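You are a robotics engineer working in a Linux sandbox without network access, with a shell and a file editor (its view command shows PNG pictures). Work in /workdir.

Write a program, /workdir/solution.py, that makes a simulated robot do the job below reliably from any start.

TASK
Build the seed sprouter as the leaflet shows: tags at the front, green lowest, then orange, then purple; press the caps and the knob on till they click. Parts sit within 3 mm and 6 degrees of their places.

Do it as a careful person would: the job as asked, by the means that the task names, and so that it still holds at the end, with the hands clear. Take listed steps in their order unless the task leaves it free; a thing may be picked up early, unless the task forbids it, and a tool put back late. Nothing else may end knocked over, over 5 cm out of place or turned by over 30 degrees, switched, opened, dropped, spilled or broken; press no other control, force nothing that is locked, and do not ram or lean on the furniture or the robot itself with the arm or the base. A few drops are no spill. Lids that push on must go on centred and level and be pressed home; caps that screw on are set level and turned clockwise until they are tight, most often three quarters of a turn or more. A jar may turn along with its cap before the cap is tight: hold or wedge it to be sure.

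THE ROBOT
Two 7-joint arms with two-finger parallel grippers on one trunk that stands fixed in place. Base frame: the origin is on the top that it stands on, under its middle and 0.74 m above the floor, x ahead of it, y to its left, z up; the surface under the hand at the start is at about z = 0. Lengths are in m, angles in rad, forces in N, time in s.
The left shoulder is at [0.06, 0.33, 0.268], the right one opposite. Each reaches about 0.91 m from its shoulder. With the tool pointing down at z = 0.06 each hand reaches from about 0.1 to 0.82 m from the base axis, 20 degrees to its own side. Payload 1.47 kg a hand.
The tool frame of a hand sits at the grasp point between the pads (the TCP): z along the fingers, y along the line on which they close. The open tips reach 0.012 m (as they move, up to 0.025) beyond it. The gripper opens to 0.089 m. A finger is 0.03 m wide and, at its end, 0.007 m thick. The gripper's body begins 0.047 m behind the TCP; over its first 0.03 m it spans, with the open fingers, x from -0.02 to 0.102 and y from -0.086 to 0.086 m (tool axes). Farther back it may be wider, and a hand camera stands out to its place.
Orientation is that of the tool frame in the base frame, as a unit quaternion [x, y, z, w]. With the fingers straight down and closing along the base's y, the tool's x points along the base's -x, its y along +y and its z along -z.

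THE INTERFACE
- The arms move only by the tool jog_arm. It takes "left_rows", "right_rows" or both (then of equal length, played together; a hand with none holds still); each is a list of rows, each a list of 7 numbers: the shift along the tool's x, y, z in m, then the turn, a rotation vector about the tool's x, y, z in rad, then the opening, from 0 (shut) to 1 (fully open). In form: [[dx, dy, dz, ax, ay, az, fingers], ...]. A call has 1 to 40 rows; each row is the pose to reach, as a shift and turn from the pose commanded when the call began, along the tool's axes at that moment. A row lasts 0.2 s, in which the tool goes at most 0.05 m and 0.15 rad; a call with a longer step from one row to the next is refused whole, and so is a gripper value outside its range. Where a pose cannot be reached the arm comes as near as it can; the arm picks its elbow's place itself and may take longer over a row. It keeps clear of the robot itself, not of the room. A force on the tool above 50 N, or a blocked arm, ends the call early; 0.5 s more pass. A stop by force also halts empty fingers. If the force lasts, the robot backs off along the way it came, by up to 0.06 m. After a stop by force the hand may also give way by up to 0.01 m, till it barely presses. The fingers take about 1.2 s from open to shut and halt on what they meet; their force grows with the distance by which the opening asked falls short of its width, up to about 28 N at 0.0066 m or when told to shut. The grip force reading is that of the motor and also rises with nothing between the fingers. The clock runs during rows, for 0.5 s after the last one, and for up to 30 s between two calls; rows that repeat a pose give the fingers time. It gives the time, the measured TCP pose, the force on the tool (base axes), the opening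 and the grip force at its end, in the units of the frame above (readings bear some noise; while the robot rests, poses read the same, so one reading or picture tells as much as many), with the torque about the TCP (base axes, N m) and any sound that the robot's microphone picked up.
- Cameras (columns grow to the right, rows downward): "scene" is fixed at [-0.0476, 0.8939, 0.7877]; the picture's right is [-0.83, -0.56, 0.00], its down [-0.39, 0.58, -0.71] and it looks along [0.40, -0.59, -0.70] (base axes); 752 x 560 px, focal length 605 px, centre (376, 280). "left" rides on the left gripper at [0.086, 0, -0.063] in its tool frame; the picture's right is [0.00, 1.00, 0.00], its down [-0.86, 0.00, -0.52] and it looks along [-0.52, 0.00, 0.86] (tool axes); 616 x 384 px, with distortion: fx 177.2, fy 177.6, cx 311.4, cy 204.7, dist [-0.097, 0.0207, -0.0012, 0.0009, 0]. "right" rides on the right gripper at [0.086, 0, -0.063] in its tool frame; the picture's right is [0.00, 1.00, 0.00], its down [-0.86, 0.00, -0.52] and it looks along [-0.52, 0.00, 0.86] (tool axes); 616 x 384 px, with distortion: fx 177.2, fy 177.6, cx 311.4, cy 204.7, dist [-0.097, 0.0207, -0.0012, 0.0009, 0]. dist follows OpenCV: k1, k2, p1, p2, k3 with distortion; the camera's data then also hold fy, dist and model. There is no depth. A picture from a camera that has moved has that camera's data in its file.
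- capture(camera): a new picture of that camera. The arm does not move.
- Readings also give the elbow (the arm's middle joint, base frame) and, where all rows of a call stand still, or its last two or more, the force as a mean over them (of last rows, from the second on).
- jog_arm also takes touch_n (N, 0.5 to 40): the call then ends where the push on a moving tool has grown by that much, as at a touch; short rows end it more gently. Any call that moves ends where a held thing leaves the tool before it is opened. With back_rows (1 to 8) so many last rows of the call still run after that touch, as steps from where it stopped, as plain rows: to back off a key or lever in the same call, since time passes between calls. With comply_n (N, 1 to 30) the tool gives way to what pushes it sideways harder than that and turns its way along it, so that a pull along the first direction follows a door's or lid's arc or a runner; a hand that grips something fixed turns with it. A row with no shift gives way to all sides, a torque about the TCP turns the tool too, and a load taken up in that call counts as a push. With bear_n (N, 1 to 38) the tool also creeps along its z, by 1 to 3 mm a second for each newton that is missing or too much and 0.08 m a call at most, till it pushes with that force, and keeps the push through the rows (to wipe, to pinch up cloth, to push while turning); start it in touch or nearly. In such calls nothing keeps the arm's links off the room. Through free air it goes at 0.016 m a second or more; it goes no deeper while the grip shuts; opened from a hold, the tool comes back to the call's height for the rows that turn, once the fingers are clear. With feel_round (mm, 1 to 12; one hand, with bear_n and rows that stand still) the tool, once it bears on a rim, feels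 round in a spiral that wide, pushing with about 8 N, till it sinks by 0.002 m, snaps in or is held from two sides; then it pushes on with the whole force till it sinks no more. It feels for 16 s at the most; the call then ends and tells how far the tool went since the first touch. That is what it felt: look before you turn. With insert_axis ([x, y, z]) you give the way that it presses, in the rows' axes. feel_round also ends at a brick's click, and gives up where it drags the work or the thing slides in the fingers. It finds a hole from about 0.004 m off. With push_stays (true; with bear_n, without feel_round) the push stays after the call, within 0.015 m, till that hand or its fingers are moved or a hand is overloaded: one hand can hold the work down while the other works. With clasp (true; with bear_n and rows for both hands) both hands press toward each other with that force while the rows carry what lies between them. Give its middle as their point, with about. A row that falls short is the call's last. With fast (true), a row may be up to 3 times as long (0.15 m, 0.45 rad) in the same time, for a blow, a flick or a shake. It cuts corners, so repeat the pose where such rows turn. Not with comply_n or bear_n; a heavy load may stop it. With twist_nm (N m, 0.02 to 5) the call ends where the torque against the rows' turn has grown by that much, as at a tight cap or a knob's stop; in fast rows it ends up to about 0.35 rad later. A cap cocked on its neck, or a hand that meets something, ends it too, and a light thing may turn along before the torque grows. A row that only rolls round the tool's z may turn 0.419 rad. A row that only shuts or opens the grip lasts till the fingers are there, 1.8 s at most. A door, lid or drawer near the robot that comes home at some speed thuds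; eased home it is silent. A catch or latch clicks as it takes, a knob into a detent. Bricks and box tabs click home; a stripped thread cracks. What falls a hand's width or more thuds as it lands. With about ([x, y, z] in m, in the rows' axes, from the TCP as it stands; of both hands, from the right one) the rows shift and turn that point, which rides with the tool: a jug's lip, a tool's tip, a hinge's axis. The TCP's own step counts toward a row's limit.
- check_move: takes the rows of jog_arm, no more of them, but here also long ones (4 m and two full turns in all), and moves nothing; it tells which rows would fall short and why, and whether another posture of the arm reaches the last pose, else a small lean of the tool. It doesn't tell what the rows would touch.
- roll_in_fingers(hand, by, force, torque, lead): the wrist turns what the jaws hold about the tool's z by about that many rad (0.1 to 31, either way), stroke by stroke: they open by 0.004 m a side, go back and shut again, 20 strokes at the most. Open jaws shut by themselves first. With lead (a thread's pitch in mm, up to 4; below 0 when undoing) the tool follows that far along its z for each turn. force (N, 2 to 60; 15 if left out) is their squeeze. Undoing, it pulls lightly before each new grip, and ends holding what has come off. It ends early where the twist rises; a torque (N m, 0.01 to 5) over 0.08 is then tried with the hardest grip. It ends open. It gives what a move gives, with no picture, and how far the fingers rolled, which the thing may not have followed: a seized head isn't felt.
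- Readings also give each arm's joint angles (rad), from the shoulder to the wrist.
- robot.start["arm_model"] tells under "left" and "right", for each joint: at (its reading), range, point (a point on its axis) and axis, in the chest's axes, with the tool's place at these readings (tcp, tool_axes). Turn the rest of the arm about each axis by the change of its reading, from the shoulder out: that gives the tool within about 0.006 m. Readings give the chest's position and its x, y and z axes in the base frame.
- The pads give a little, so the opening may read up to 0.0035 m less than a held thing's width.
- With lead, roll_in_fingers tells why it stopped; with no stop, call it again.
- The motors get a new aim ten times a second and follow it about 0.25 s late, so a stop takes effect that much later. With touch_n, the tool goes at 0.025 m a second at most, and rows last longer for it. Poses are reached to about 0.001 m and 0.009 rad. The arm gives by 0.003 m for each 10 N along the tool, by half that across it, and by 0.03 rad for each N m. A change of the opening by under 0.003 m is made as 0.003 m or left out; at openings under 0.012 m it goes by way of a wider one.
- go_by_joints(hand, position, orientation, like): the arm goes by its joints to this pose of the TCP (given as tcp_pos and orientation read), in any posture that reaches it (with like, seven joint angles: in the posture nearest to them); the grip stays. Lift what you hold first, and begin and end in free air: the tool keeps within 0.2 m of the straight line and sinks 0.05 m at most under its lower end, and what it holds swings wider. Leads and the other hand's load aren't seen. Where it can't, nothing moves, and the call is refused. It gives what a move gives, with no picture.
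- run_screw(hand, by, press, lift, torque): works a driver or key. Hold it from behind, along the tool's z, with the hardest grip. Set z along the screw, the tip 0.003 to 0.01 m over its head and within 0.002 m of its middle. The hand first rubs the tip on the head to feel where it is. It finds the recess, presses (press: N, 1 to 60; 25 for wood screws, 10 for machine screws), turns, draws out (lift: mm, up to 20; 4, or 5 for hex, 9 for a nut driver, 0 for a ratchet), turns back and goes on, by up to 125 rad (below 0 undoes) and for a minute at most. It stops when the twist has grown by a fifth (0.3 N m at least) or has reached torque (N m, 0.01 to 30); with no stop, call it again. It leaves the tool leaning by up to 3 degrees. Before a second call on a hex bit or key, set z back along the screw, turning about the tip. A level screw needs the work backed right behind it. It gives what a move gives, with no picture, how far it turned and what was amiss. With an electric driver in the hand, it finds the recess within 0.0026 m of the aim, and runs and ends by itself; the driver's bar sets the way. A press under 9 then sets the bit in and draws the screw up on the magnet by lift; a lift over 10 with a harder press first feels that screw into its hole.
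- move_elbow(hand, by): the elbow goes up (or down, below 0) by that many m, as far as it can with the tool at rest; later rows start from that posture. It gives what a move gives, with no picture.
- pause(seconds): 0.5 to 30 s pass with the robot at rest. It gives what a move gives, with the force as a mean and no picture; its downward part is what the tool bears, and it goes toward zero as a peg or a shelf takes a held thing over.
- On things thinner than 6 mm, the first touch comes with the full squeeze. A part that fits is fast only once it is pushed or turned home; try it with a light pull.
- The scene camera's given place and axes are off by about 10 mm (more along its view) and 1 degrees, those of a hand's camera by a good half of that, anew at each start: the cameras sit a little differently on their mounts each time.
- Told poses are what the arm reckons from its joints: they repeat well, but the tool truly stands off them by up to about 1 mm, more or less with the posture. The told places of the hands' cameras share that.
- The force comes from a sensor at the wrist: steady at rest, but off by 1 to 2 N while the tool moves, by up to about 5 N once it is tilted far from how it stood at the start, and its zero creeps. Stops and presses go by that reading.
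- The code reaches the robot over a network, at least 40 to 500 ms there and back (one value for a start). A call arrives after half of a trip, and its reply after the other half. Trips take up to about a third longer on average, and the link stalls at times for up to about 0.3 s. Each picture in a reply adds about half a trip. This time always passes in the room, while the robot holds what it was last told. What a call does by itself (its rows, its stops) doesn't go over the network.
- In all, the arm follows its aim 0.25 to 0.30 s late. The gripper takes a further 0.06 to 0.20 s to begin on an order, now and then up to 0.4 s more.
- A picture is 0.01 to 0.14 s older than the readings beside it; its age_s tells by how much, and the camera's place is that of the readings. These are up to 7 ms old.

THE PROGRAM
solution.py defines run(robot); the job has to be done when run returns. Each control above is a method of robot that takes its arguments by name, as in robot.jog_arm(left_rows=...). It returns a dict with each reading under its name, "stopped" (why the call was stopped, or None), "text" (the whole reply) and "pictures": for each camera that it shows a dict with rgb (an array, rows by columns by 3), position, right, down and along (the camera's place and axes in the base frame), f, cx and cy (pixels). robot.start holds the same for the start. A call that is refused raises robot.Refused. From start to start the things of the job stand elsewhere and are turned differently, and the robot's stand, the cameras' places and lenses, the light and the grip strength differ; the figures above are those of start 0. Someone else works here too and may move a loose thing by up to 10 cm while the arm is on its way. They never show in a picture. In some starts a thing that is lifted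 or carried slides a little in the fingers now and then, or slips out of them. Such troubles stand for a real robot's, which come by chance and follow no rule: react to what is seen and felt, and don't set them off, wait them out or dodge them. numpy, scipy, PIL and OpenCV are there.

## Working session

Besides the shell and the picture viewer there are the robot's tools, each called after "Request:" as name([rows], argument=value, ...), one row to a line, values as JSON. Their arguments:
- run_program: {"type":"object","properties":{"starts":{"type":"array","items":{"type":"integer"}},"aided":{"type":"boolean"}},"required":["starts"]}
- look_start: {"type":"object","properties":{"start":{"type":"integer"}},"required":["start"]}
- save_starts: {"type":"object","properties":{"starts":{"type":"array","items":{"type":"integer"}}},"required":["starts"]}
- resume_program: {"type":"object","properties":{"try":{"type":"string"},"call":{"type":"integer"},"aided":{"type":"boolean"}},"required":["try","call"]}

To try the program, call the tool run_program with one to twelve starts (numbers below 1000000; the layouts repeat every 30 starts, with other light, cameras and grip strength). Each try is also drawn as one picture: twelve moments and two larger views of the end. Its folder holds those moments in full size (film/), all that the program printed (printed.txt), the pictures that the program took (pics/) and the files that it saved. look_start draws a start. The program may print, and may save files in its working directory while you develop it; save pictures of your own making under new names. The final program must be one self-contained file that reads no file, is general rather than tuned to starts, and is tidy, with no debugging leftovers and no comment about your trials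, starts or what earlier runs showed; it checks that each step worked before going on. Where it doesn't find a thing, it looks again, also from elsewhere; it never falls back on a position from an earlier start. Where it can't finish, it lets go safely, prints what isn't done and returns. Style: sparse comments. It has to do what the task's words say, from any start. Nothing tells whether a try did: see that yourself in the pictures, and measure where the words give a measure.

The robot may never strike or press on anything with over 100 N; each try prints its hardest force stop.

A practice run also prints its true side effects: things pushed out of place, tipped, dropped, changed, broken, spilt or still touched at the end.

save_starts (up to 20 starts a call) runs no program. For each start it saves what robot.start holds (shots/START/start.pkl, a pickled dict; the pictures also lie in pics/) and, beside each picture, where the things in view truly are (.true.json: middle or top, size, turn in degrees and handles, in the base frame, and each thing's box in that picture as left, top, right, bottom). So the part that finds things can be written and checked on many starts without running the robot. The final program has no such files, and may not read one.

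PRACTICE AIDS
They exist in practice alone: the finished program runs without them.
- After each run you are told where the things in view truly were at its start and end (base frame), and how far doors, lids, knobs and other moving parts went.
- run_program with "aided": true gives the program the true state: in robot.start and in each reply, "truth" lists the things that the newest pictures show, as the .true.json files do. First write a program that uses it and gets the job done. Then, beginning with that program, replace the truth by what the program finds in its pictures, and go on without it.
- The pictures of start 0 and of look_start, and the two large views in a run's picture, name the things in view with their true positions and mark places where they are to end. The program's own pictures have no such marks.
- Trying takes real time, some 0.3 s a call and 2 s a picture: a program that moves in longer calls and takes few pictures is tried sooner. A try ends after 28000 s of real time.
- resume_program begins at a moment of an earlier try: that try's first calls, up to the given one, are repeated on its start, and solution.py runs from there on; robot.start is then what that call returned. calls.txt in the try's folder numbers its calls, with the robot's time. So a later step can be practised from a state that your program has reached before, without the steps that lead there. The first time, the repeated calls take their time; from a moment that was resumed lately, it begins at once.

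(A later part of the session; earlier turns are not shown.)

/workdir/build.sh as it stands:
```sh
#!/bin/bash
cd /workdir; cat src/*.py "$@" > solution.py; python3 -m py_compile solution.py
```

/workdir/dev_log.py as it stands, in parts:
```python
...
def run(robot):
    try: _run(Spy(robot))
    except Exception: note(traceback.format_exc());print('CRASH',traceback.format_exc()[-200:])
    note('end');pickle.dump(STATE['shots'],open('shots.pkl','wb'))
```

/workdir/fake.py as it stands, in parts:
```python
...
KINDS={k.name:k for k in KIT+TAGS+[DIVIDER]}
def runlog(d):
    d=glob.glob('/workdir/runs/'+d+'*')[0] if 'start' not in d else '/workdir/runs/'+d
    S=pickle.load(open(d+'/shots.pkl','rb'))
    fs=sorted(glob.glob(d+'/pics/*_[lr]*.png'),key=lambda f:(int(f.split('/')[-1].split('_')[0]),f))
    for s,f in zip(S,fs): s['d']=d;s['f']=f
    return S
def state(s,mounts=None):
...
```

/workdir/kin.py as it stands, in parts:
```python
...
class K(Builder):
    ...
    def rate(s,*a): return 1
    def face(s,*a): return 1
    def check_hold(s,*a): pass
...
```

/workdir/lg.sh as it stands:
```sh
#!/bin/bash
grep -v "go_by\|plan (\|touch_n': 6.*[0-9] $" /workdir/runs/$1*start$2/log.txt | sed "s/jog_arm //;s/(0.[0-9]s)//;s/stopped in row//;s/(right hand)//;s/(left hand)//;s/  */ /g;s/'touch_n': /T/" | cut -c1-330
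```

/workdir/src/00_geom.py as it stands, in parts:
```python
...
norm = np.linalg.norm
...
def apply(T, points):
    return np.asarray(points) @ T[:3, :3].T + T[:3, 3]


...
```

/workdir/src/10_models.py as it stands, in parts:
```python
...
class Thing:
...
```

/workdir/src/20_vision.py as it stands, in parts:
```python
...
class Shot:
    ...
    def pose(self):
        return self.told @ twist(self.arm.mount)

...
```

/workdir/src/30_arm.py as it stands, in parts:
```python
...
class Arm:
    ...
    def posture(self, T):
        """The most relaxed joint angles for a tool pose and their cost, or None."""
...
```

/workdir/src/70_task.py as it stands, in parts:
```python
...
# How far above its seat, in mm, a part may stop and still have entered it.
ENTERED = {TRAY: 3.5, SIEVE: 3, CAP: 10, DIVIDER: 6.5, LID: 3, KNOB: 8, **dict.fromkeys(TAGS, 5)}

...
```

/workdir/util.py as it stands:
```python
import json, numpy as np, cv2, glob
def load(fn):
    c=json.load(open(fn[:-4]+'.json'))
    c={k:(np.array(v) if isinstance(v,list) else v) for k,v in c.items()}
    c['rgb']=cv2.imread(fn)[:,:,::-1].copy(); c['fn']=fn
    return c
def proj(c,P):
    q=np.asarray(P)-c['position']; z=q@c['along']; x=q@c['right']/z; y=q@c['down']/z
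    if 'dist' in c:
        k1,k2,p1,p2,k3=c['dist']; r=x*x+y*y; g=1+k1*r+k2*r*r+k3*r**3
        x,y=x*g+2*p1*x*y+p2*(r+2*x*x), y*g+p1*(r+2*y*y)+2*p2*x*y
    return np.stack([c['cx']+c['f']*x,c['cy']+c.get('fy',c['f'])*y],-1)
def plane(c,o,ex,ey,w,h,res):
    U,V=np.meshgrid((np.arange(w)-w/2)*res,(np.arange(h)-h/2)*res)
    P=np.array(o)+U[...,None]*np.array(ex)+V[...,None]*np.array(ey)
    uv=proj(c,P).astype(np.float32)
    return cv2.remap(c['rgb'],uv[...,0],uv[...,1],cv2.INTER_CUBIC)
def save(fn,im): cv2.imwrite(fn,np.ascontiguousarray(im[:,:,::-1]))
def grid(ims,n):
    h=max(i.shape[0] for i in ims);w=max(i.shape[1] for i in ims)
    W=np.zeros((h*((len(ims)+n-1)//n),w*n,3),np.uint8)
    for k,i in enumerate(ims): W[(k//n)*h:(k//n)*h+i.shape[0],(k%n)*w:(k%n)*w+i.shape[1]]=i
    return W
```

```bash
cd /workdir && sed -i 's/def face(s,\*a)/def face(s,*a,**k)/' kin.py && sed -i 's/TRAY: 3.5, SIEVE: 3, CAP: 10, DIVIDER: 6.5, LID: 3,/TRAY: 2.5, SIEVE: 2.5, CAP: 10, DIVIDER: 6, LID: 2.5,/' src/70_task.py; (FLIP=.3 python3 kin.py 6 3 1 & python3 kin.py 2 29 19 15; wait)
```

```text
2 646s cap*:l2.1 cap*:l1.4 cap*:l0.6 cap*:r1.7 tra:l0.1 sie:l0.0 cap:l0.0 gre:r0.1 div:r0.2 tra:l1.3 sie:l0.1 cap:r0.3 ora:r0.1 div:r0.3 tra:l0.0 sie:l0.2 cap:r0.3 pur:r0.1 div:r0.2 lid:l0.0 kno:r0.5
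6 667s cap*:r1.2 cap*:r1.0 cap*:r0.9 cap*:r1.0 cap*:l0.8 cap*:l0.8 tra:l0.1 sie:l0.0 cap:l0.0 gre:r0.2 div:r0.2 tra:r0.9 sie:r0.3 cap:r0.2 ora:r0.2 div:r0.2 tra:l0.7 sie:r0.2 cap:r0.2 pur:r0.2 div:r0.2 lid:l0.0 kno:l0.0
29 676s cap*:r1.5 cap*:r1.1 cap*:l0.5 cap*:l0.7 cap*:r1.2 tra:r0.0 sie:l0.1 cap:r0.0 gre:l0.2 div:r0.1 tra:l0.1 sie:l0.1 cap:r0.0 ora:r0.0 div:l0.3 tra:l1.7 sie:l1.1 [ARMS 0.004 [9 0] [ 0.17 -0.24  0.08] [ 0.4  -0.49  0.34]] [ARMS 0.012 [37  0] [ 0.17 -0.22  0.11] [ 0.4  -0.49  0.34]] cap:l0.1 pur:r0.1 div:l0.3 lid:r2.6 kno:l0.1
3 872s cap*:l1.0(4s) cap*:l0.9 cap*:l0.8(4s) cap*:l0.8 cap*:l0.9 cap*:l1.1 tra:l0.0 sie:r0.1 cap:l0.0 gre:r0.1 div:r0.1 tra:l0.1 sie:r0.1 cap:l0.1 cap*:l1.1 cap*:l0.8 cap:r0.1 ora:r0.1 div:r0.1 tra:l0.2 sie:r0.1 cap:r0.1 pur:r0.1 div:r0.1 lid:l0.0 kno:r0.2 kno*:l1.7(5s) kno*:l1.1 [ARMS 0.016 [8 0] [ 0.28 -0.1   0.09] [ 0.4  -0.49  0.34]] kno:r0.1
19 694s cap*:l1.3(5s) cap*:l0.3 cap*:l2.9(5s) cap*:l1.0 cap*:l1.5 cap*:l1.3 tra:l0.0 sie:l0.0 cap:r0.4 gre:l0.3 div:l0.6 tra:r0.5 sie:r0.1 cap:l0.0 ora:l0.2 div:l0.7 tra:l0.0 sie:l1.5 cap:l0.1 pur:l0.3 div:l0.6 lid:l0.0 kno:l0.6
1 687s cap*:l1.1 cap*:l0.9 cap*:l1.0 cap*:l1.1 cap*:l1.0 cap*:l0.8 tra:l0.0 sie:r0.1 cap:l0.0 gre:r0.1 div:r0.1 tra:l0.1 sie:l0.3 cap:r0.2 ora:l0.5 div:r0.1 tra:l1.5 sie:r0.1 cap:l0.0 pur:r0.2 div:r0.1 lid:l0.0 kno:l0.4
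15 670s cap*:l1.5 cap*:l0.8 cap*:l1.6 [ARMS 0.020 [9 0] [ 0.17 -0.22  0.07] [ 0.4  -0.49  0.34]] cap*:l0.8 cap*:l1.1 cap*:l1.1 tra:r0.0 sie:r0.2 cap:r0.1 gre:r0.0 div:r0.0 tra:r0.0 sie:r0.0 cap:r0.1 ora:r0.0 div:r0.0 tra:r0.3 sie:r0.0 cap:r0.4 pur:r0.0 div:r0.0 lid:r0.2 kno:r0.0
```

```bash
cd /workdir && ./build.sh dev_log.py; sed -i "s/print('CRASH',traceback.format_exc()\[-200:\])/print('CRASH')/" dev_log.py solution.py
```

```text
(no output)
```

Request:
run_program(starts=[7,8,10,11,12,13,14,16], aided=true)

```text
start 7: the program ran to its end; ended at 1108 s after 484 calls; force stops 0; side effects: none; picture: runs/017_start7/film.png
truly, at the start (base frame, m): sprouter basin middle [0.41, 0.157, 0.023], turned -88.0 degrees; sprouting tray middle [0.245, 0.324, 0.021], turned 165.0 degrees; seed sieve middle [0.127, 0.095, 0.014], turned -94.0 degrees; sieve divider middle [0.455, -0.234, 0.017], turned -86.0 degrees; mung tag middle [0.528, -0.142, 0.019], turned -86.0 degrees; sprouting tray middle [0.483, 0.364, 0.021], turned -88.0 degrees; seed sieve middle [0.466, -0.009, 0.014], turned -19.0 degrees; sieve divider middle [0.495, -0.231, 0.017], turned -86.0 degrees; lentil tag middle [0.448, -0.147, 0.019], turned -86.0 degrees; seed sieve middle [0.232, -0.134, 0.014], turned -79.0 degrees; sieve divider middle [0.535, -0.228, 0.017], turned -86.0 degrees; radish tag middle [0.488, -0.144, 0.019], turned -86.0 degrees; sprouting tray middle [0.239, 0.591, 0.021], turned 166.0 degrees; sprouter lid middle [0.608, 0.51, 0.013], turned -103.0 degrees; siphon cap middle [0.409, 0.503, 0.008], turned 179.0 degrees; siphon cap middle [0.35, 0.504, 0.008], turned 82.0 degrees
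truly, at the end (base frame, m): sprouter basin middle [0.41, 0.157, 0.023], turned -88.0 degrees; sprouting tray middle [0.398, 0.157, 0.095], turned -89.0 degrees; seed sieve middle [0.41, 0.158, 0.092], turned -89.0 degrees; mung tag middle [0.333, 0.155, 0.064], turned 92.0 degrees; sprouting tray middle [0.398, 0.157, 0.06], turned -88.0 degrees; seed sieve middle [0.41, 0.157, 0.057], turned -88.0 degrees; sieve divider middle [0.41, 0.158, 0.095], turned -89.0 degrees; lentil tag middle [0.333, 0.156, 0.099], turned -89.0 degrees; seed sieve middle [0.411, 0.158, 0.127], turned -89.0 degrees; sieve divider middle [0.535, -0.228, 0.017], turned -86.0 degrees; radish tag middle [0.333, 0.156, 0.138], turned -88.0 degrees; sprouting tray middle [0.398, 0.157, 0.13], turned -89.0 degrees; sprouter lid middle [0.608, 0.51, 0.013], turned -103.0 degrees; siphon cap middle [0.437, 0.132, 0.091], turned -85.0 degrees; siphon cap middle [0.437, 0.132, 0.126], turned 98.0 degrees; lid knob middle [0.26, 0.173, 0.012], turned 99.0 degrees
CRASH

start 8: the program ran to its end; ended at 1197 s after 504 calls; force stops 0; side effects: none; picture: runs/017_start8/film.png
truly, at the start (base frame, m): sprouter basin middle [0.447, 0.165, 0.023], turned -80.0 degrees; sprouting tray middle [0.266, 0.354, 0.021], turned -119.0 degrees; seed sieve middle [0.187, 0.135, 0.014], turned 10.0 degrees; sieve divider middle [0.488, -0.266, 0.017], turned -66.0 degrees; mung tag middle [0.526, -0.154, 0.019], turned -66.0 degrees; sprouting tray middle [0.487, 0.325, 0.021], turned -90.0 degrees; seed sieve middle [0.425, -0.015, 0.014], turned -73.0 degrees; sieve divider middle [0.525, -0.25, 0.017], turned -66.0 degrees; lentil tag middle [0.453, -0.187, 0.019],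 turned -66.0 degrees; seed sieve middle [0.237, -0.124, 0.014], turned -88.0 degrees; sieve divider middle [0.561, -0.234, 0.017], turned -66.0 degrees; radish tag middle [0.489, -0.171, 0.019], turned -66.0 degrees; sprouting tray middle [0.307, 0.569, 0.021], turned -115.0 degrees; sprouter lid middle [0.496, 0.523, 0.013], turned -33.0 degrees; siphon cap middle [0.306, 0.053, 0.008], turned -14.0 degrees; siphon cap middle [0.479, 0.413, 0.008], turned 143.0 degrees
truly, at the end (base frame, m): sprouter basin middle [0.447, 0.165, 0.023], turned -80.0 degrees; sprouting tray middle [0.434, 0.164, 0.095], turned -80.0 degrees; seed sieve middle [0.447, 0.167, 0.092], turned -80.0 degrees; mung tag middle [0.37, 0.152, 0.064], turned -80.0 degrees; sprouting tray middle [0.434, 0.164, 0.06], turned -80.0 degrees; seed sieve middle [0.447, 0.166, 0.057], turned -80.0 degrees; lentil tag middle [0.37, 0.153, 0.099], turned 100.0 degrees; seed sieve middle [0.446, 0.167, 0.127], turned -80.0 degrees; radish tag middle [0.368, 0.153, 0.134], turned 100.0 degrees; sprouting tray middle [0.433, 0.165, 0.13], turned -80.0 degrees; sprouter lid middle [0.445, 0.167, 0.157], turned -80.0 degrees; lid knob middle [0.445, 0.167, 0.167], turned 175.0 degrees; leaflet middle [0.664, 0.153, 0.133], turned -89.0 degrees; slotted parts board middle [0.515, -0.227, 0.007], turned -66.0 degrees

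start 10: the program ran to its end; ended at 311 s after 121 calls; force stops 0; side effects: spr cap2 is still touched; picture: runs/017_start10/film.png
truly, at the start (base frame, m): sprouter basin middle [0.42, 0.265, 0.023], turned 0.0 degrees; sprouting tray middle [0.278, 0.447, 0.021], turned -35.0 degrees; seed sieve middle [0.299, 0.076, 0.014], turned -95.0 degrees; sieve divider middle [0.453, -0.106, 0.017], turned -87.0 degrees; mung tag middle [0.528, -0.014, 0.019], turned -87.0 degrees; sprouting tray middle [0.493, 0.433, 0.021], turned -90.0 degrees; seed sieve middle [0.462, 0.106, 0.014], turned 161.0 degrees; sieve divider middle [0.493, -0.104, 0.017], turned -87.0 degrees; lentil tag middle [0.448, -0.019, 0.019], turned -87.0 degrees; seed sieve middle [0.306, -0.095, 0.014], turned -78.0 degrees; sieve divider middle [0.533, -0.101, 0.017], turned -87.0 degrees; radish tag middle [0.488, -0.017, 0.019], turned -87.0 degrees; sprouting tray middle [0.294, 0.684, 0.021], turned 44.0 degrees; sprouter lid middle [0.522, 0.624, 0.013], turned -26.0 degrees; siphon cap middle [0.229, 0.306, 0.008], turned -36.0 degrees; siphon cap middle [0.306, 0.195, 0.008], turned -138.0 degrees
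truly, at the end (base frame, m): sprouter basin middle [0.42, 0.265, 0.023], turned 0.0 degrees; sprouting tray middle [0.278, 0.447, 0.021], turned -35.0 degrees; seed sieve middle [0.299, 0.076, 0.014], turned -95.0 degrees; sieve divider middle [0.453, -0.106, 0.017], turned -87.0 degrees; mung tag middle [0.528, -0.014, 0.019], turned -87.0 degrees; sprouting tray middle [0.493, 0.433, 0.021], turned -90.0 degrees; seed sieve middle [0.462, 0.106, 0.014], turned 161.0 degrees; sieve divider middle [0.493, -0.104, 0.017], turned -87.0 degrees; lentil tag middle [0.448, -0.019, 0.019], turned -87.0 degrees; seed sieve middle [0.306, -0.095, 0.014], turned -78.0 degrees; sieve divider middle [0.533, -0.101, 0.017], turned -87.0 degrees; radish tag middle [0.488, -0.017, 0.019], turned -87.0 degrees; sprouting tray middle [0.294, 0.684, 0.021], turned 44.0 degrees; sprouter lid middle [0.522, 0.624, 0.013], turned -26.0 degrees; siphon cap middle [0.375, -0.225, 0.012], turned -26.0 degrees; siphon cap middle [0.2, -0.026, 0.012], turned -153.0 degrees
CRASH

start 11: the program ran to its end; ended at 1153 s after 533 calls; force stops 0; side effects: none; picture: runs/017_start11/film.png
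truly, at the start (base frame, m): sprouter basin middle [0.368, 0.221, 0.023], turned 178.0 degrees; sprouting tray middle [0.241, 0.417, 0.021], turned -98.0 degrees; seed sieve middle [0.265, 0.035, 0.014], turned -90.0 degrees; sieve divider middle [0.397, -0.172, 0.017], turned -114.0 degrees; mung tag middle [0.506, -0.125, 0.019], turned -114.0 degrees; sprouting tray middle [0.418, 0.378, 0.021], turned -86.0 degrees; seed sieve middle [0.429, 0.03, 0.014], turned -137.0 degrees; sieve divider middle [0.434, -0.188, 0.017], turned -114.0 degrees; lentil tag middle [0.433, -0.092, 0.019], turned -114.0 degrees; seed sieve middle [0.229, -0.138, 0.014], turned -74.0 degrees; sieve divider middle [0.47, -0.205, 0.017], turned -114.0 degrees; radish tag middle [0.469, -0.109, 0.019], turned -114.0 degrees; sprouting tray middle [0.278, 0.633, 0.021], turned -87.0 degrees; sprouter lid middle [0.555, 0.557, 0.013], turned -45.0 degrees; siphon cap middle [0.266, 0.278, 0.008], turned 107.0 degrees; siphon cap middle [0.113, 0.018, 0.008], turned -177.0 degrees
truly, at the end (base frame, m): sprouter basin middle [0.368, 0.221, 0.023], turned 178.0 degrees; sprouting tray middle [0.368, 0.233, 0.095], turned 178.0 degrees; seed sieve middle [0.368, 0.221, 0.092], turned 178.0 degrees; mung tag middle [0.371, 0.299, 0.064], turned -2.0 degrees; sprouting tray middle [0.368, 0.233, 0.06], turned 178.0 degrees; seed sieve middle [0.368, 0.221, 0.057], turned 178.0 degrees; lentil tag middle [0.371, 0.299, 0.099], turned 178.0 degrees; seed sieve middle [0.368, 0.221, 0.127], turned 178.0 degrees; radish tag middle [0.371, 0.299, 0.134], turned -2.0 degrees; sprouting tray middle [0.368, 0.233, 0.13], turned 178.0 degrees; sprouter lid middle [0.367, 0.22, 0.157], turned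 88.0 degrees; lid knob middle [0.367, 0.22, 0.167], turned -170.0 degrees; leaflet middle [0.631, 0.21, 0.133], turned -89.0 degrees; slotted parts board middle [0.444, -0.165, 0.007], turned -114.0 degrees

start 12: the program ran to its end; ended at 1396 s after 594 calls; force stops 0; side effects: none; picture: runs/017_start12/film.png
truly, at the start (base frame, m): sprouter basin middle [0.379, -0.033, 0.023], turned -79.0 degrees; sprouting tray middle [0.313, 0.125, 0.021], turned -90.0 degrees; seed sieve middle [0.144, -0.113, 0.014], turned 157.0 degrees; sieve divider middle [0.437, -0.372, 0.017], turned -100.0 degrees; mung tag middle [0.531, -0.3, 0.019], turned -100.0 degrees; sprouting tray middle [0.488, 0.125, 0.021], turned -90.0 degrees; seed sieve middle [0.445, -0.188, 0.014], turned -92.0 degrees; sieve divider middle [0.477, -0.379, 0.017], turned -100.0 degrees; lentil tag middle [0.453, -0.286, 0.019], turned -100.0 degrees; seed sieve middle [0.283, -0.334, 0.014], turned -58.0 degrees; sieve divider middle [0.516, -0.386, 0.017], turned -100.0 degrees; radish tag middle [0.492, -0.293, 0.019], turned -100.0 degrees; sprouting tray middle [0.329, 0.361, 0.021], turned 32.0 degrees; sprouter lid middle [0.508, 0.319, 0.013], turned -83.0 degrees; siphon cap middle [0.359, 0.23, 0.008], turned 158.0 degrees; siphon cap middle [0.532, -0.006, 0.008], turned 2.0 degrees
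truly, at the end (base frame, m): sprouter basin middle [0.379, -0.033, 0.023], turned -79.0 degrees; sprouting tray middle [0.367, -0.035, 0.06], turned -79.0 degrees; seed sieve middle [0.379, -0.032, 0.092], turned -79.0 degrees; sieve divider middle [0.38, -0.031, 0.06], turned -79.0 degrees; mung tag middle [0.303, -0.047, 0.064], turned -79.0 degrees; sprouting tray middle [0.367, -0.035, 0.095], turned -79.0 degrees; seed sieve middle [0.38, -0.032, 0.057], turned -79.0 degrees; sieve divider middle [0.38, -0.032, 0.095], turned -79.0 degrees; lentil tag middle [0.302, -0.047, 0.099], turned -79.0 degrees; seed sieve middle [0.378, -0.032, 0.127], turned -79.0 degrees; sieve divider middle [0.378, -0.032, 0.13], turned -79.0 degrees; radish tag middle [0.302, -0.047, 0.134], turned -79.0 degrees; sprouting tray middle [0.366, -0.034, 0.13], turned -79.0 degrees; sprouter lid middle [0.378, -0.032, 0.157], turned -169.0 degrees; siphon cap middle [0.409, -0.053, 0.091], turned 131.0 degrees; siphon cap middle [0.409, -0.053, 0.126], turned 142.0 degrees

start 13: the program ran to its end; ended at 1365 s after 574 calls; force stops 0; side effects: none; picture: runs/017_start13/film.png
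truly, at the start (base frame, m): sprouter basin middle [0.453, 0.151, 0.023], turned -82.0 degrees; sprouting tray middle [0.317, 0.338, 0.021], turned -92.0 degrees; seed sieve middle [0.257, 0.049, 0.014], turned -177.0 degrees; sieve divider middle [0.5, -0.224, 0.017], turned -98.0 degrees; mung tag middle [0.591, -0.148, 0.019], turned -98.0 degrees; sprouting tray middle [0.486, 0.323, 0.021], turned -85.0 degrees; seed sieve middle [0.48, -0.021, 0.014], turned 108.0 degrees; sieve divider middle [0.54, -0.229, 0.017], turned -98.0 degrees; lentil tag middle [0.512, -0.137, 0.019], turned -98.0 degrees; seed sieve middle [0.253, -0.104, 0.014], turned -93.0 degrees; sieve divider middle [0.579, -0.234, 0.017], turned -98.0 degrees; radish tag middle [0.551, -0.143, 0.019], turned -98.0 degrees; sprouting tray middle [0.277, 0.512, 0.021], turned -75.0 degrees; sprouter lid middle [0.547, 0.523, 0.013], turned -7.0 degrees; siphon cap middle [0.314, 0.227, 0.008], turned -143.0 degrees; siphon cap middle [0.292, 0.126, 0.008], turned 5.0 degrees
truly, at the end (base frame, m): sprouter basin middle [0.453, 0.151, 0.023], turned -82.0 degrees; sprouting tray middle [0.442, 0.15, 0.095], turned -82.0 degrees; seed sieve middle [0.455, 0.152, 0.092], turned -82.0 degrees; mung tag middle [0.376, 0.14, 0.064], turned 98.0 degrees; sprouting tray middle [0.441, 0.149, 0.06], turned -82.0 degrees; seed sieve middle [0.454, 0.152, 0.057], turned -82.0 degrees; sieve divider middle [0.454, 0.152, 0.095], turned -82.0 degrees; lentil tag middle [0.377, 0.141, 0.099], turned -82.0 degrees; seed sieve middle [0.454, 0.152, 0.127], turned -82.0 degrees; radish tag middle [0.377, 0.141, 0.134], turned 98.0 degrees; sprouting tray middle [0.442, 0.15, 0.13], turned -82.0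 degrees; sprouter lid middle [0.454, 0.152, 0.157], turned -172.0 degrees; lid knob middle [0.454, 0.152, 0.167], turned -37.0 degrees; leaflet middle [0.693, 0.161, 0.133], turned -91.0 degrees; slotted parts board middle [0.543, -0.204, 0.007], turned -98.0 degrees

start 14: the program ran to its end; ended at 644 s after 266 calls; force stops 0; side effects: none; picture: runs/017_start14/film.png
truly, at the start (base frame, m): sprouter basin middle [0.421, 0.158, 0.023], turned 0.0 degrees; sprouting tray middle [0.272, 0.366, 0.021], turned 5.0 degrees; seed sieve middle [0.311, -0.015, 0.014], turned -98.0 degrees; sieve divider middle [0.433, -0.238, 0.017], turned -87.0 degrees; mung tag middle [0.509, -0.148, 0.019], turned -87.0 degrees; sprouting tray middle [0.451, 0.338, 0.021], turned -77.0 degrees; seed sieve middle [0.453, -0.02, 0.014], turned -100.0 degrees; sieve divider middle [0.473, -0.237, 0.017], turned -87.0 degrees; lentil tag middle [0.43, -0.151, 0.019], turned -87.0 degrees; seed sieve middle [0.309, -0.154, 0.014], turned -106.0 degrees; sieve divider middle [0.513, -0.235, 0.017], turned -87.0 degrees; radish tag middle [0.47, -0.15, 0.019], turned -87.0 degrees; sprouting tray middle [0.244, 0.55, 0.021], turned -15.0 degrees; sprouter lid middle [0.549, 0.567, 0.013], turned 114.0 degrees; siphon cap middle [0.246, 0.218, 0.008], turned 87.0 degrees; siphon cap middle [0.299, 0.11, 0.008], turned 177.0 degrees
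truly, at the end (base frame, m): sprouter basin middle [0.421, 0.158, 0.023], turned 0.0 degrees; sprouting tray middle [0.272, 0.366, 0.021], turned 5.0 degrees; seed sieve middle [0.311, -0.015, 0.014], turned -98.0 degrees; sieve divider middle [0.434, -0.237, 0.017], turned -87.0 degrees; mung tag middle [0.42, 0.081, 0.064], turned 180.0 degrees; sprouting tray middle [0.42, 0.146, 0.06], turned 0.0 degrees; seed sieve middle [0.42, 0.159, 0.057], turned 0.0 degrees; sieve divider middle [0.474, -0.237, 0.017], turned -87.0 degrees; lentil tag middle [0.43, -0.151, 0.019], turned -87.0 degrees; seed sieve middle [0.309, -0.154, 0.014], turned -106.0 degrees; sieve divider middle [0.514, -0.235, 0.017], turned -87.0 degrees; radish tag middle [0.47, -0.15, 0.019], turned -87.0 degrees; sprouting tray middle [0.244, 0.55, 0.021], turned -15.0 degrees; sprouter lid middle [0.549, 0.567, 0.013], turned 114.0 degrees; siphon cap middle [0.2, -0.101, 0.012], turned -6.0 degrees; siphon cap middle [0.446, 0.185, 0.056], turned -175.0 degrees
CRASH

start 16: the program ran to its end; ended at 1099 s after 504 calls; force stops 0; side effects: none; picture: runs/017_start16/film.png
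truly, at the start (base frame, m): sprouter basin middle [0.399, 0.141, 0.023], turned -85.0 degrees; sprouting tray middle [0.331, 0.322, 0.021], turned -14.0 degrees; seed sieve middle [0.291, -0.014, 0.014], turned 102.0 degrees; sieve divider middle [0.417, -0.203, 0.017], turned -93.0 degrees; mung tag middle [0.501, -0.12, 0.019], turned -93.0 degrees; sprouting tray middle [0.498, 0.347, 0.021], turned -93.0 degrees; seed sieve middle [0.465, -0.015, 0.014], turned -90.0 degrees; sieve divider middle [0.457, -0.205, 0.017], turned -93.0 degrees; lentil tag middle [0.421, -0.116, 0.019], turned -93.0 degrees; seed sieve middle [0.279, -0.171, 0.014], turned -119.0 degrees; sieve divider middle [0.497, -0.207, 0.017], turned -93.0 degrees; radish tag middle [0.461, -0.118, 0.019], turned -93.0 degrees; sprouting tray middle [0.297, 0.501, 0.021], turned -94.0 degrees; sprouter lid middle [0.586, 0.523, 0.013], turned 99.0 degrees; siphon cap middle [0.211, 0.256, 0.008], turned 44.0 degrees; siphon cap middle [0.199, 0.075, 0.008], turned 101.0 degrees
truly, at the end (base frame, m): sprouter basin middle [0.399, 0.141, 0.023], turned -85.0 degrees; sprouting tray middle [0.386, 0.14, 0.06], turned -85.0 degrees; seed sieve middle [0.399, 0.141, 0.092], turned -85.0 degrees; mung tag middle [0.321, 0.134, 0.064], turned -85.0 degrees; sprouting tray middle [0.386, 0.14, 0.095], turned -85.0 degrees; seed sieve middle [0.398, 0.141, 0.057], turned -85.0 degrees; lentil tag middle [0.321, 0.135, 0.099], turned 94.0 degrees; seed sieve middle [0.399, 0.142, 0.127], turned -85.0 degrees; radish tag middle [0.321, 0.134, 0.134], turned -85.0 degrees; sprouting tray middle [0.386, 0.14, 0.13], turned -85.0 degrees; sprouter lid middle [0.398, 0.141, 0.157], turned 5.0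 degrees; lid knob middle [0.398, 0.141, 0.167], turned -142.0 degrees; leaflet middle [0.656, 0.047, 0.133], turned -93.0 degrees; slotted parts board middle [0.457, -0.18, 0.007], turned -92.0 degrees
```

```bash
cd /workdir; python3 sm.py 017
```

```text
017_start10 label0.923 cap*R cap*R cap*L cap*L cap*R[#120 right arm did not arrive (None)] t310 !!<run_path>.Blocked: the right arm did not arrive (None) !!<run_path>.Blocked: the right arm did not arrive (None) t310
017_start11 label0.988 cap*R cap*R^^^ cap*R cap*R cap*L cap*R traL[#156 tray is not where it was] traL^[moved #162 64 0.00] traL:3(1.9){#173 0.42 -1 0 -1}[#184 TAP -0.8] sieL capL:3<23N> greL divL traL sieL capR:3<17N> oraL divR traL{#379 0.36 -1 1 9} sieL capR:3<22N> purL divR lidL(2.0)[#490 TAP -0.9] knoR[#503 TROUBLE no clear way for the right arm] knoL<12N> t1153
017_start12 label0.726 cap*R cap*R cap*R[#81 cap is not where it was] cap*L[#86 cap is not where it was] cap*R cap*R cap*R cap*R traL{#164 0.45 0 -0 1} sieR capR[#190 cap is not where it was] capL^[moved #202 55 0.01] capL<19N> greR divR traL:16(9.6){#272 0.53 -0 9 -0}[#305 tray does not go in] traR:3{#323 0.49 -1 0 1} sieL[#342 FELL [ 142.54 -112.02 59.7 ] 0.249]^ sieL capR<16N> oraR divR:3(2.4)[#425 TAP -0.3] traL:2 sieL capL:2<16N> purR:2 divR:3{#523 0.88 -0 -4 0} lidL knoR(1.6){#561 0.44 -0 0 -0}[#581 TAP 1.6]<23N> t1396
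017_start13 label0.938 cap*R cap*R cap*L cap*R<thud>[#100 FELL [ 330.49 -231.93 84.96] 0.393]^ cap*L cap*R traL:2 sieL{#164 0.74 -1 7 5}{#166 0.74 -1 7 4}[#173 TAP -0.799] capR:8<14N> greR divR traL sieL capR[moved #285 24 3.14] cap*R cap*R capL<26N> oraR:2{#358 0.72 0 10 -0} divR traL sieL[#412 FELL [ 252.44 -103.51 59.9 ] 0.324]^ sieR capR[moved #435 24 3.14] cap*R cap*R capL:2<16N> purR divR lidL knoR<20N> t1364
017_start14 label0.844 kno*R cap*R cap*R^ cap*L cap*L cap*L traL:3 sieL capL:3<19N> greR divR[#237 FELL [ 434.26 -239.17 64.12] 0.399]^^^^^^^^^^^^^ t644 !!<run_path>.Dropped: the divider left the fingers !!<run_path>.Lost: the divider is nowhere to be seen t644
017_start16 label0.939 cap*R cap*R cap*R cap*R^ cap*R cap*R traL:2 sieL capL[#209 TAP 0.001]<21N> greR divR traL:2 sieL capL<23N> oraR(-8.4){#328 0.63 0 10 -0}{#330 0.62 0 3 0}{#332 0.81 0 16 0}{#334 0.36 0 2 0}[#341 TAP -0.398] divR traL sieL capR<18N> purR divR:3 lidL knoR:3<14N> t1099
017_start7 label0.928 ^ cap*L cap*L cap*R cap*L cap*R traL:3 sieL capL:6<25N> greR divR(4.2)[#239 TAP -0.901] traR[#252 FELL [241.33 312.91 60.76] 0.23]^ traL sieR capL:2<17N> oraR divR:2 traL{#366 0.66 -0 4 -16}{#368 0.70 0 4 -15}[#375 TAP -0.7] sieL<thud>[#387 FELL [368.52 26.02 229.7 ] 0.137]^ sieR capR:3[#444 TAP -0.299]<32N> purR(4.2){#474 0.87 0 5 0}{#476 0.86 0 5 0}[#483 TAP 8.3] t1108 !!<run_path>.Lost: the purple tag did not go home t1108
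017_start8 label0.844 cap*R cap*R cap*R cap*L traL:3 sieL capL:3<22N> greR{#192 0.33 -0 -1 0} divR:16(17.7)[#242 divider does not go in] divL:2 traL{#280 0.48 -1 0 2} sieR capL<13N> oraR:2 divR traL sieL capR<25N> purR divR lidL knoL(1.6)<15N> t1196
```

```bash
cd /workdir; ./lg.sh 017 10 | tail -42 | grep -v '~~\|\^\^' | cut -c1-170; echo; ./lg.sh 017 7 | grep "^#4[6-9]" | cut -c1-120
```

```text
 File "solution.py", line 1362, in transfer
 self.set_down(plan.arm, plan.goal)
 File "solution.py", line 1263, in set_down
 self.travel(arm, raised(tool, 0.045), [tool])
 File "solution.py", line 775, in travel
 self.drive(arm, way, goal)
 File "solution.py", line 760, in drive
 arm.follow([T for A, B in zip([arm.aim] + stops, stops) for T in line(A, B, 0.045, 0.14)])
 File "solution.py", line 642, in follow
 raise Blocked("the %s arm did not arrive (%s)" % (self.side, reply["stopped"]))
<run_path>.Blocked: the right arm did not arrive (None)

During handling of the above exception, another exception occurred:

Traceback (most recent call last):
 File "solution.py", line 1476, in run
 try: _run(Spy(robot))
 File "solution.py", line 1428, in run
 Builder(robot).build()
 File "solution.py", line 1422, in build
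 self.lay_out()
 File "solution.py", line 1412, in lay_out
 self.attempt(thing, seats[thing.kind], aside=True)
 File "solution.py", line 1397, in attempt
 arm.move(raised(arm.aim, 0.04), step=0.01)
 File "solution.py", line 645, in move
 self.follow([T for A, B in zip((self.aim,) + stops, stops) for T in line(A, B, step)])
 File "solution.py", line 642, in follow
 raise Blocked("the %s arm did not arrive (%s)" % (self.side, reply["stopped"]))
<run_path>.Blocked: the right arm did not arrive (None)

#121 t310 end

#47 t126 overlook 0.41 0.501 
#47 t126 again [np.float64(0.7938945189197614)]
#49 t130 rate cap 0.521 [365.69 566.42 7.3 ] 
#49 t130 mouth 1.109 False 0.15
#49 t130 plan cap left 1.118 False [0.25 0. 0. ]
#462 t1058 refine basin 0.878 [-0.43 -0.03 1.22]
#462 t1058 confirm 0.867 [ 1.62 0.34 -1.23 0.2 1.57 0.24] 0.674
#462 t1058 plan purple tag right 0.235 True [0.33 0.16 0.12]
#464 t1067 rate rack 0.961 [ 494.43 -230.89 6.25] 
#464 t1067 seen 0.078 0.002
#466 t1070 refine purple tag 0.882 [ 3.68 -0.22 -3.42]
#474 t1086 hold 0.867 [0.02 4.94 0. ]
#474 t1086 refine basin 0.801 [ 0.15 0.24 -1.89]
#476 t1088 hold 0.857 [0.01 4.69 0. ]
#476 t1088 refine basin 0.773 [ 0.09 -0.33 -1.43]
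#478 t1097 right {T3.5} pos [331.4 155.4 166.1] F [0.4, -0.2, 0.8] w 0.003 30 : TOUCH
#478 t1097 short 4.213 [0.01 0.25] [0. 0.]
#483 t1106 right {T4} pos [331.6 155.6 179.5] F [0.4, -0.3, 2.2] w 0.0 9 : TOUCH
#483 t1106 TAP 8.3
#484 t1108 Traceback (most recent call last):
#484 t1108 end
```

```bash
cd /workdir && cat > thold.py <<'E'
from fake import *
np.set_printoptions(precision=1)
NM={'green tag':'mung','orange tag':'lentil','purple tag':'radish','sieve':'seed sieve','lid':'sprouter lid'}
def true_of(s,t,r=.04):
    c=[x for x in s['truth'] or [] if NM.get(t.kind.name,t.kind.name) in x['name']]
    c=sorted([x for x in c if norm(x['centre']-mid(t))<r],key=lambda x:norm(x['centre']-mid(t)))
    return c[0] if c else None
def mid(t): return apply(t.pose,(t.kind.corners.min(0)+t.kind.corners.max(0))/2)
def first_holds(runs):
  for r in runs:
    prev=None
    for s in runlog(r):
        if s['held'] is not None and prev is None: yield r,s
        prev=s['held']
def allruns(*p): return sorted(d.split('/')[-1] for q in p for d in glob.glob('/workdir/runs/%s*'%q))
if __name__=='__main__':
  N=0;U=0
  for r,s in first_holds(allruns(*sys.argv[1:])):
    n,p,b=s['things'][s['held']];t=Thing(KINDS[n],p);x=true_of(s,t,.025);N+=1;U+=x is None
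    if x:
        d=s['arms'][s['side']=='right'][1][:3,:3].T@(x['centre']-mid(t))*1e3
        if norm(d)>2.6 or x['tilt']>2: print(r,s['n'],n,d,x['tilt'])
  print(N,U)
E
python3 thold.py 016 017
```

```text
016_start2 57 cap [-0.5  0.5 -0.4] 90
016_start2 74 cap [-0.4 -0.  -0.1] 178
016_start3 57 cap [ 1.   0.6 -0.3] 90
016_start3 101 cap [-0.1 -0.3  0.7] 178
016_start3 122 cap [-0.5  0.3 -0.2] 90
016_start3 138 cap [-0.8  0.4 -2.2] 4
016_start3 381 divider [8.5 0.3 0.3] 0
016_start3 466 sieve [-0.3 -1.   5.9] 1
016_start3 485 cap [-0.4  0.1 -1.1] 180
016_start5 73 cap [-0.3 -0.2  0.4] 88
016_start5 109 cap [-1.8 -0.1  0.9] 90
016_start6 98 cap [0.2 0.4 0.2] 90
017_start12 272 tray [-0.4 -1.5  8.7] 1
017_start13 164 sieve [0.1 0.1 6.5] 1
017_start7 232 divider [-1.   0.6  2. ] 3
017_start7 366 tray [-1.1  0.1  4.8] 1
017_start7 474 purple tag [3.3 0.4 0.1] 0
017_start8 209 divider [0.4 1.  6.6] 8
017_start8 410 cap [-3.3 -0.2  0.4] 1
161 20
```

```bash
cd /workdir && grep "^#1[12][0-9]" runs/017_start10/log.txt | cut -c1-420 | tail -9; cat > t.py <<'E'
from fake import *
np.set_printoptions(precision=2)
s=runlog('017_start10')[-1];W,sh=state(s)
for a in W.arms: print(a.q,a.pose[:3,3],a.pose[:3,2],a.posture(a.pose))
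E
python3 t.py; grep -h "go_by\|REFUSED" runs/01[67]*/log.txt | cut -c1-150 | awk '{print $3,$4}' | sort | uniq -c; grep -h "jog_arm" runs/01[67]*/log.txt | grep -v "TOUCH\|snap\|thud\|left the tool" | sed 's/.* w [0-9.]* *//' | cut -c1-120 | sort | uniq -c | sort -rn | head
```

```text
#112 t298 seen 0.387 0.009
#114 t300 refine cap 0.815 [ 0.   -0.58 -0.  ]
#116 t304     jog_arm right {'touch_n': 6} pos [180.6 193.2  28. ] F [0.0, 0.1, -0.4] w 0.026 
#119 t308     jog_arm right {} pos [180.2 193.2  83.6] F [0.1, 0.1, -0.3] w 0.015 right hand out of reach, approached as far as the arm can: row 4 (row 4: the arm would meet the other arm; short by 0.004 m and 0.0 rad)
#120 t309     jog_arm right {} pos [180.4 193.1  83.4] F [0.2, 0.1, -0.5] w 0.015 right hand out of reach, approached as far as the arm can: row 1 (row 1: the arm would meet the other arm; short by 0.028 m and 0.0 rad)
#120 t309 TROUBLE the right arm did not arrive (None)
#121 t310     jog_arm right {} pos [180.4 193.1  83.4] F [0.3, 0.2, -0.4] w 0.015 right hand out of reach, approached as far as the arm can: row 1 (row 1: the arm would meet the other arm; short by 0.008 m and 0.0 rad)
#121 t310 Traceback (most recent call last):
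#121 t310 end
[-0.46 -0.33  0.02  2.06  0.01  1.42 -0.45] [0.4  0.49 0.34] [-0.  0. -1.] (array([-0.47, -0.33,  0.03,  2.06,  0.01,  1.42, -0.45]), np.float64(0.0010094777305674145))
[ 1.43  0.43 -0.09  1.95  0.05  0.76  0.81] [0.18 0.19 0.07] [ 0. -0. -1.] (array([ 1.34,  0.42,  0.01,  1.95, -0.01,  0.76,  0.85]), np.float64(0.00012876606912073883))
     79 go_by_joints left
     61 go_by_joints right
    221 
      1 right hand out of reach, approached as far as the arm can: row 4 (row 4: the arm would meet the other arm; short by 0.00
      1 right hand out of reach, approached as far as the arm can: row 1 (row 1: the arm would meet the other arm; short by 0.02
      1 right hand out of reach, approached as far as the arm can: row 1 (row 1: the arm would meet the other arm; short by 0.00
```

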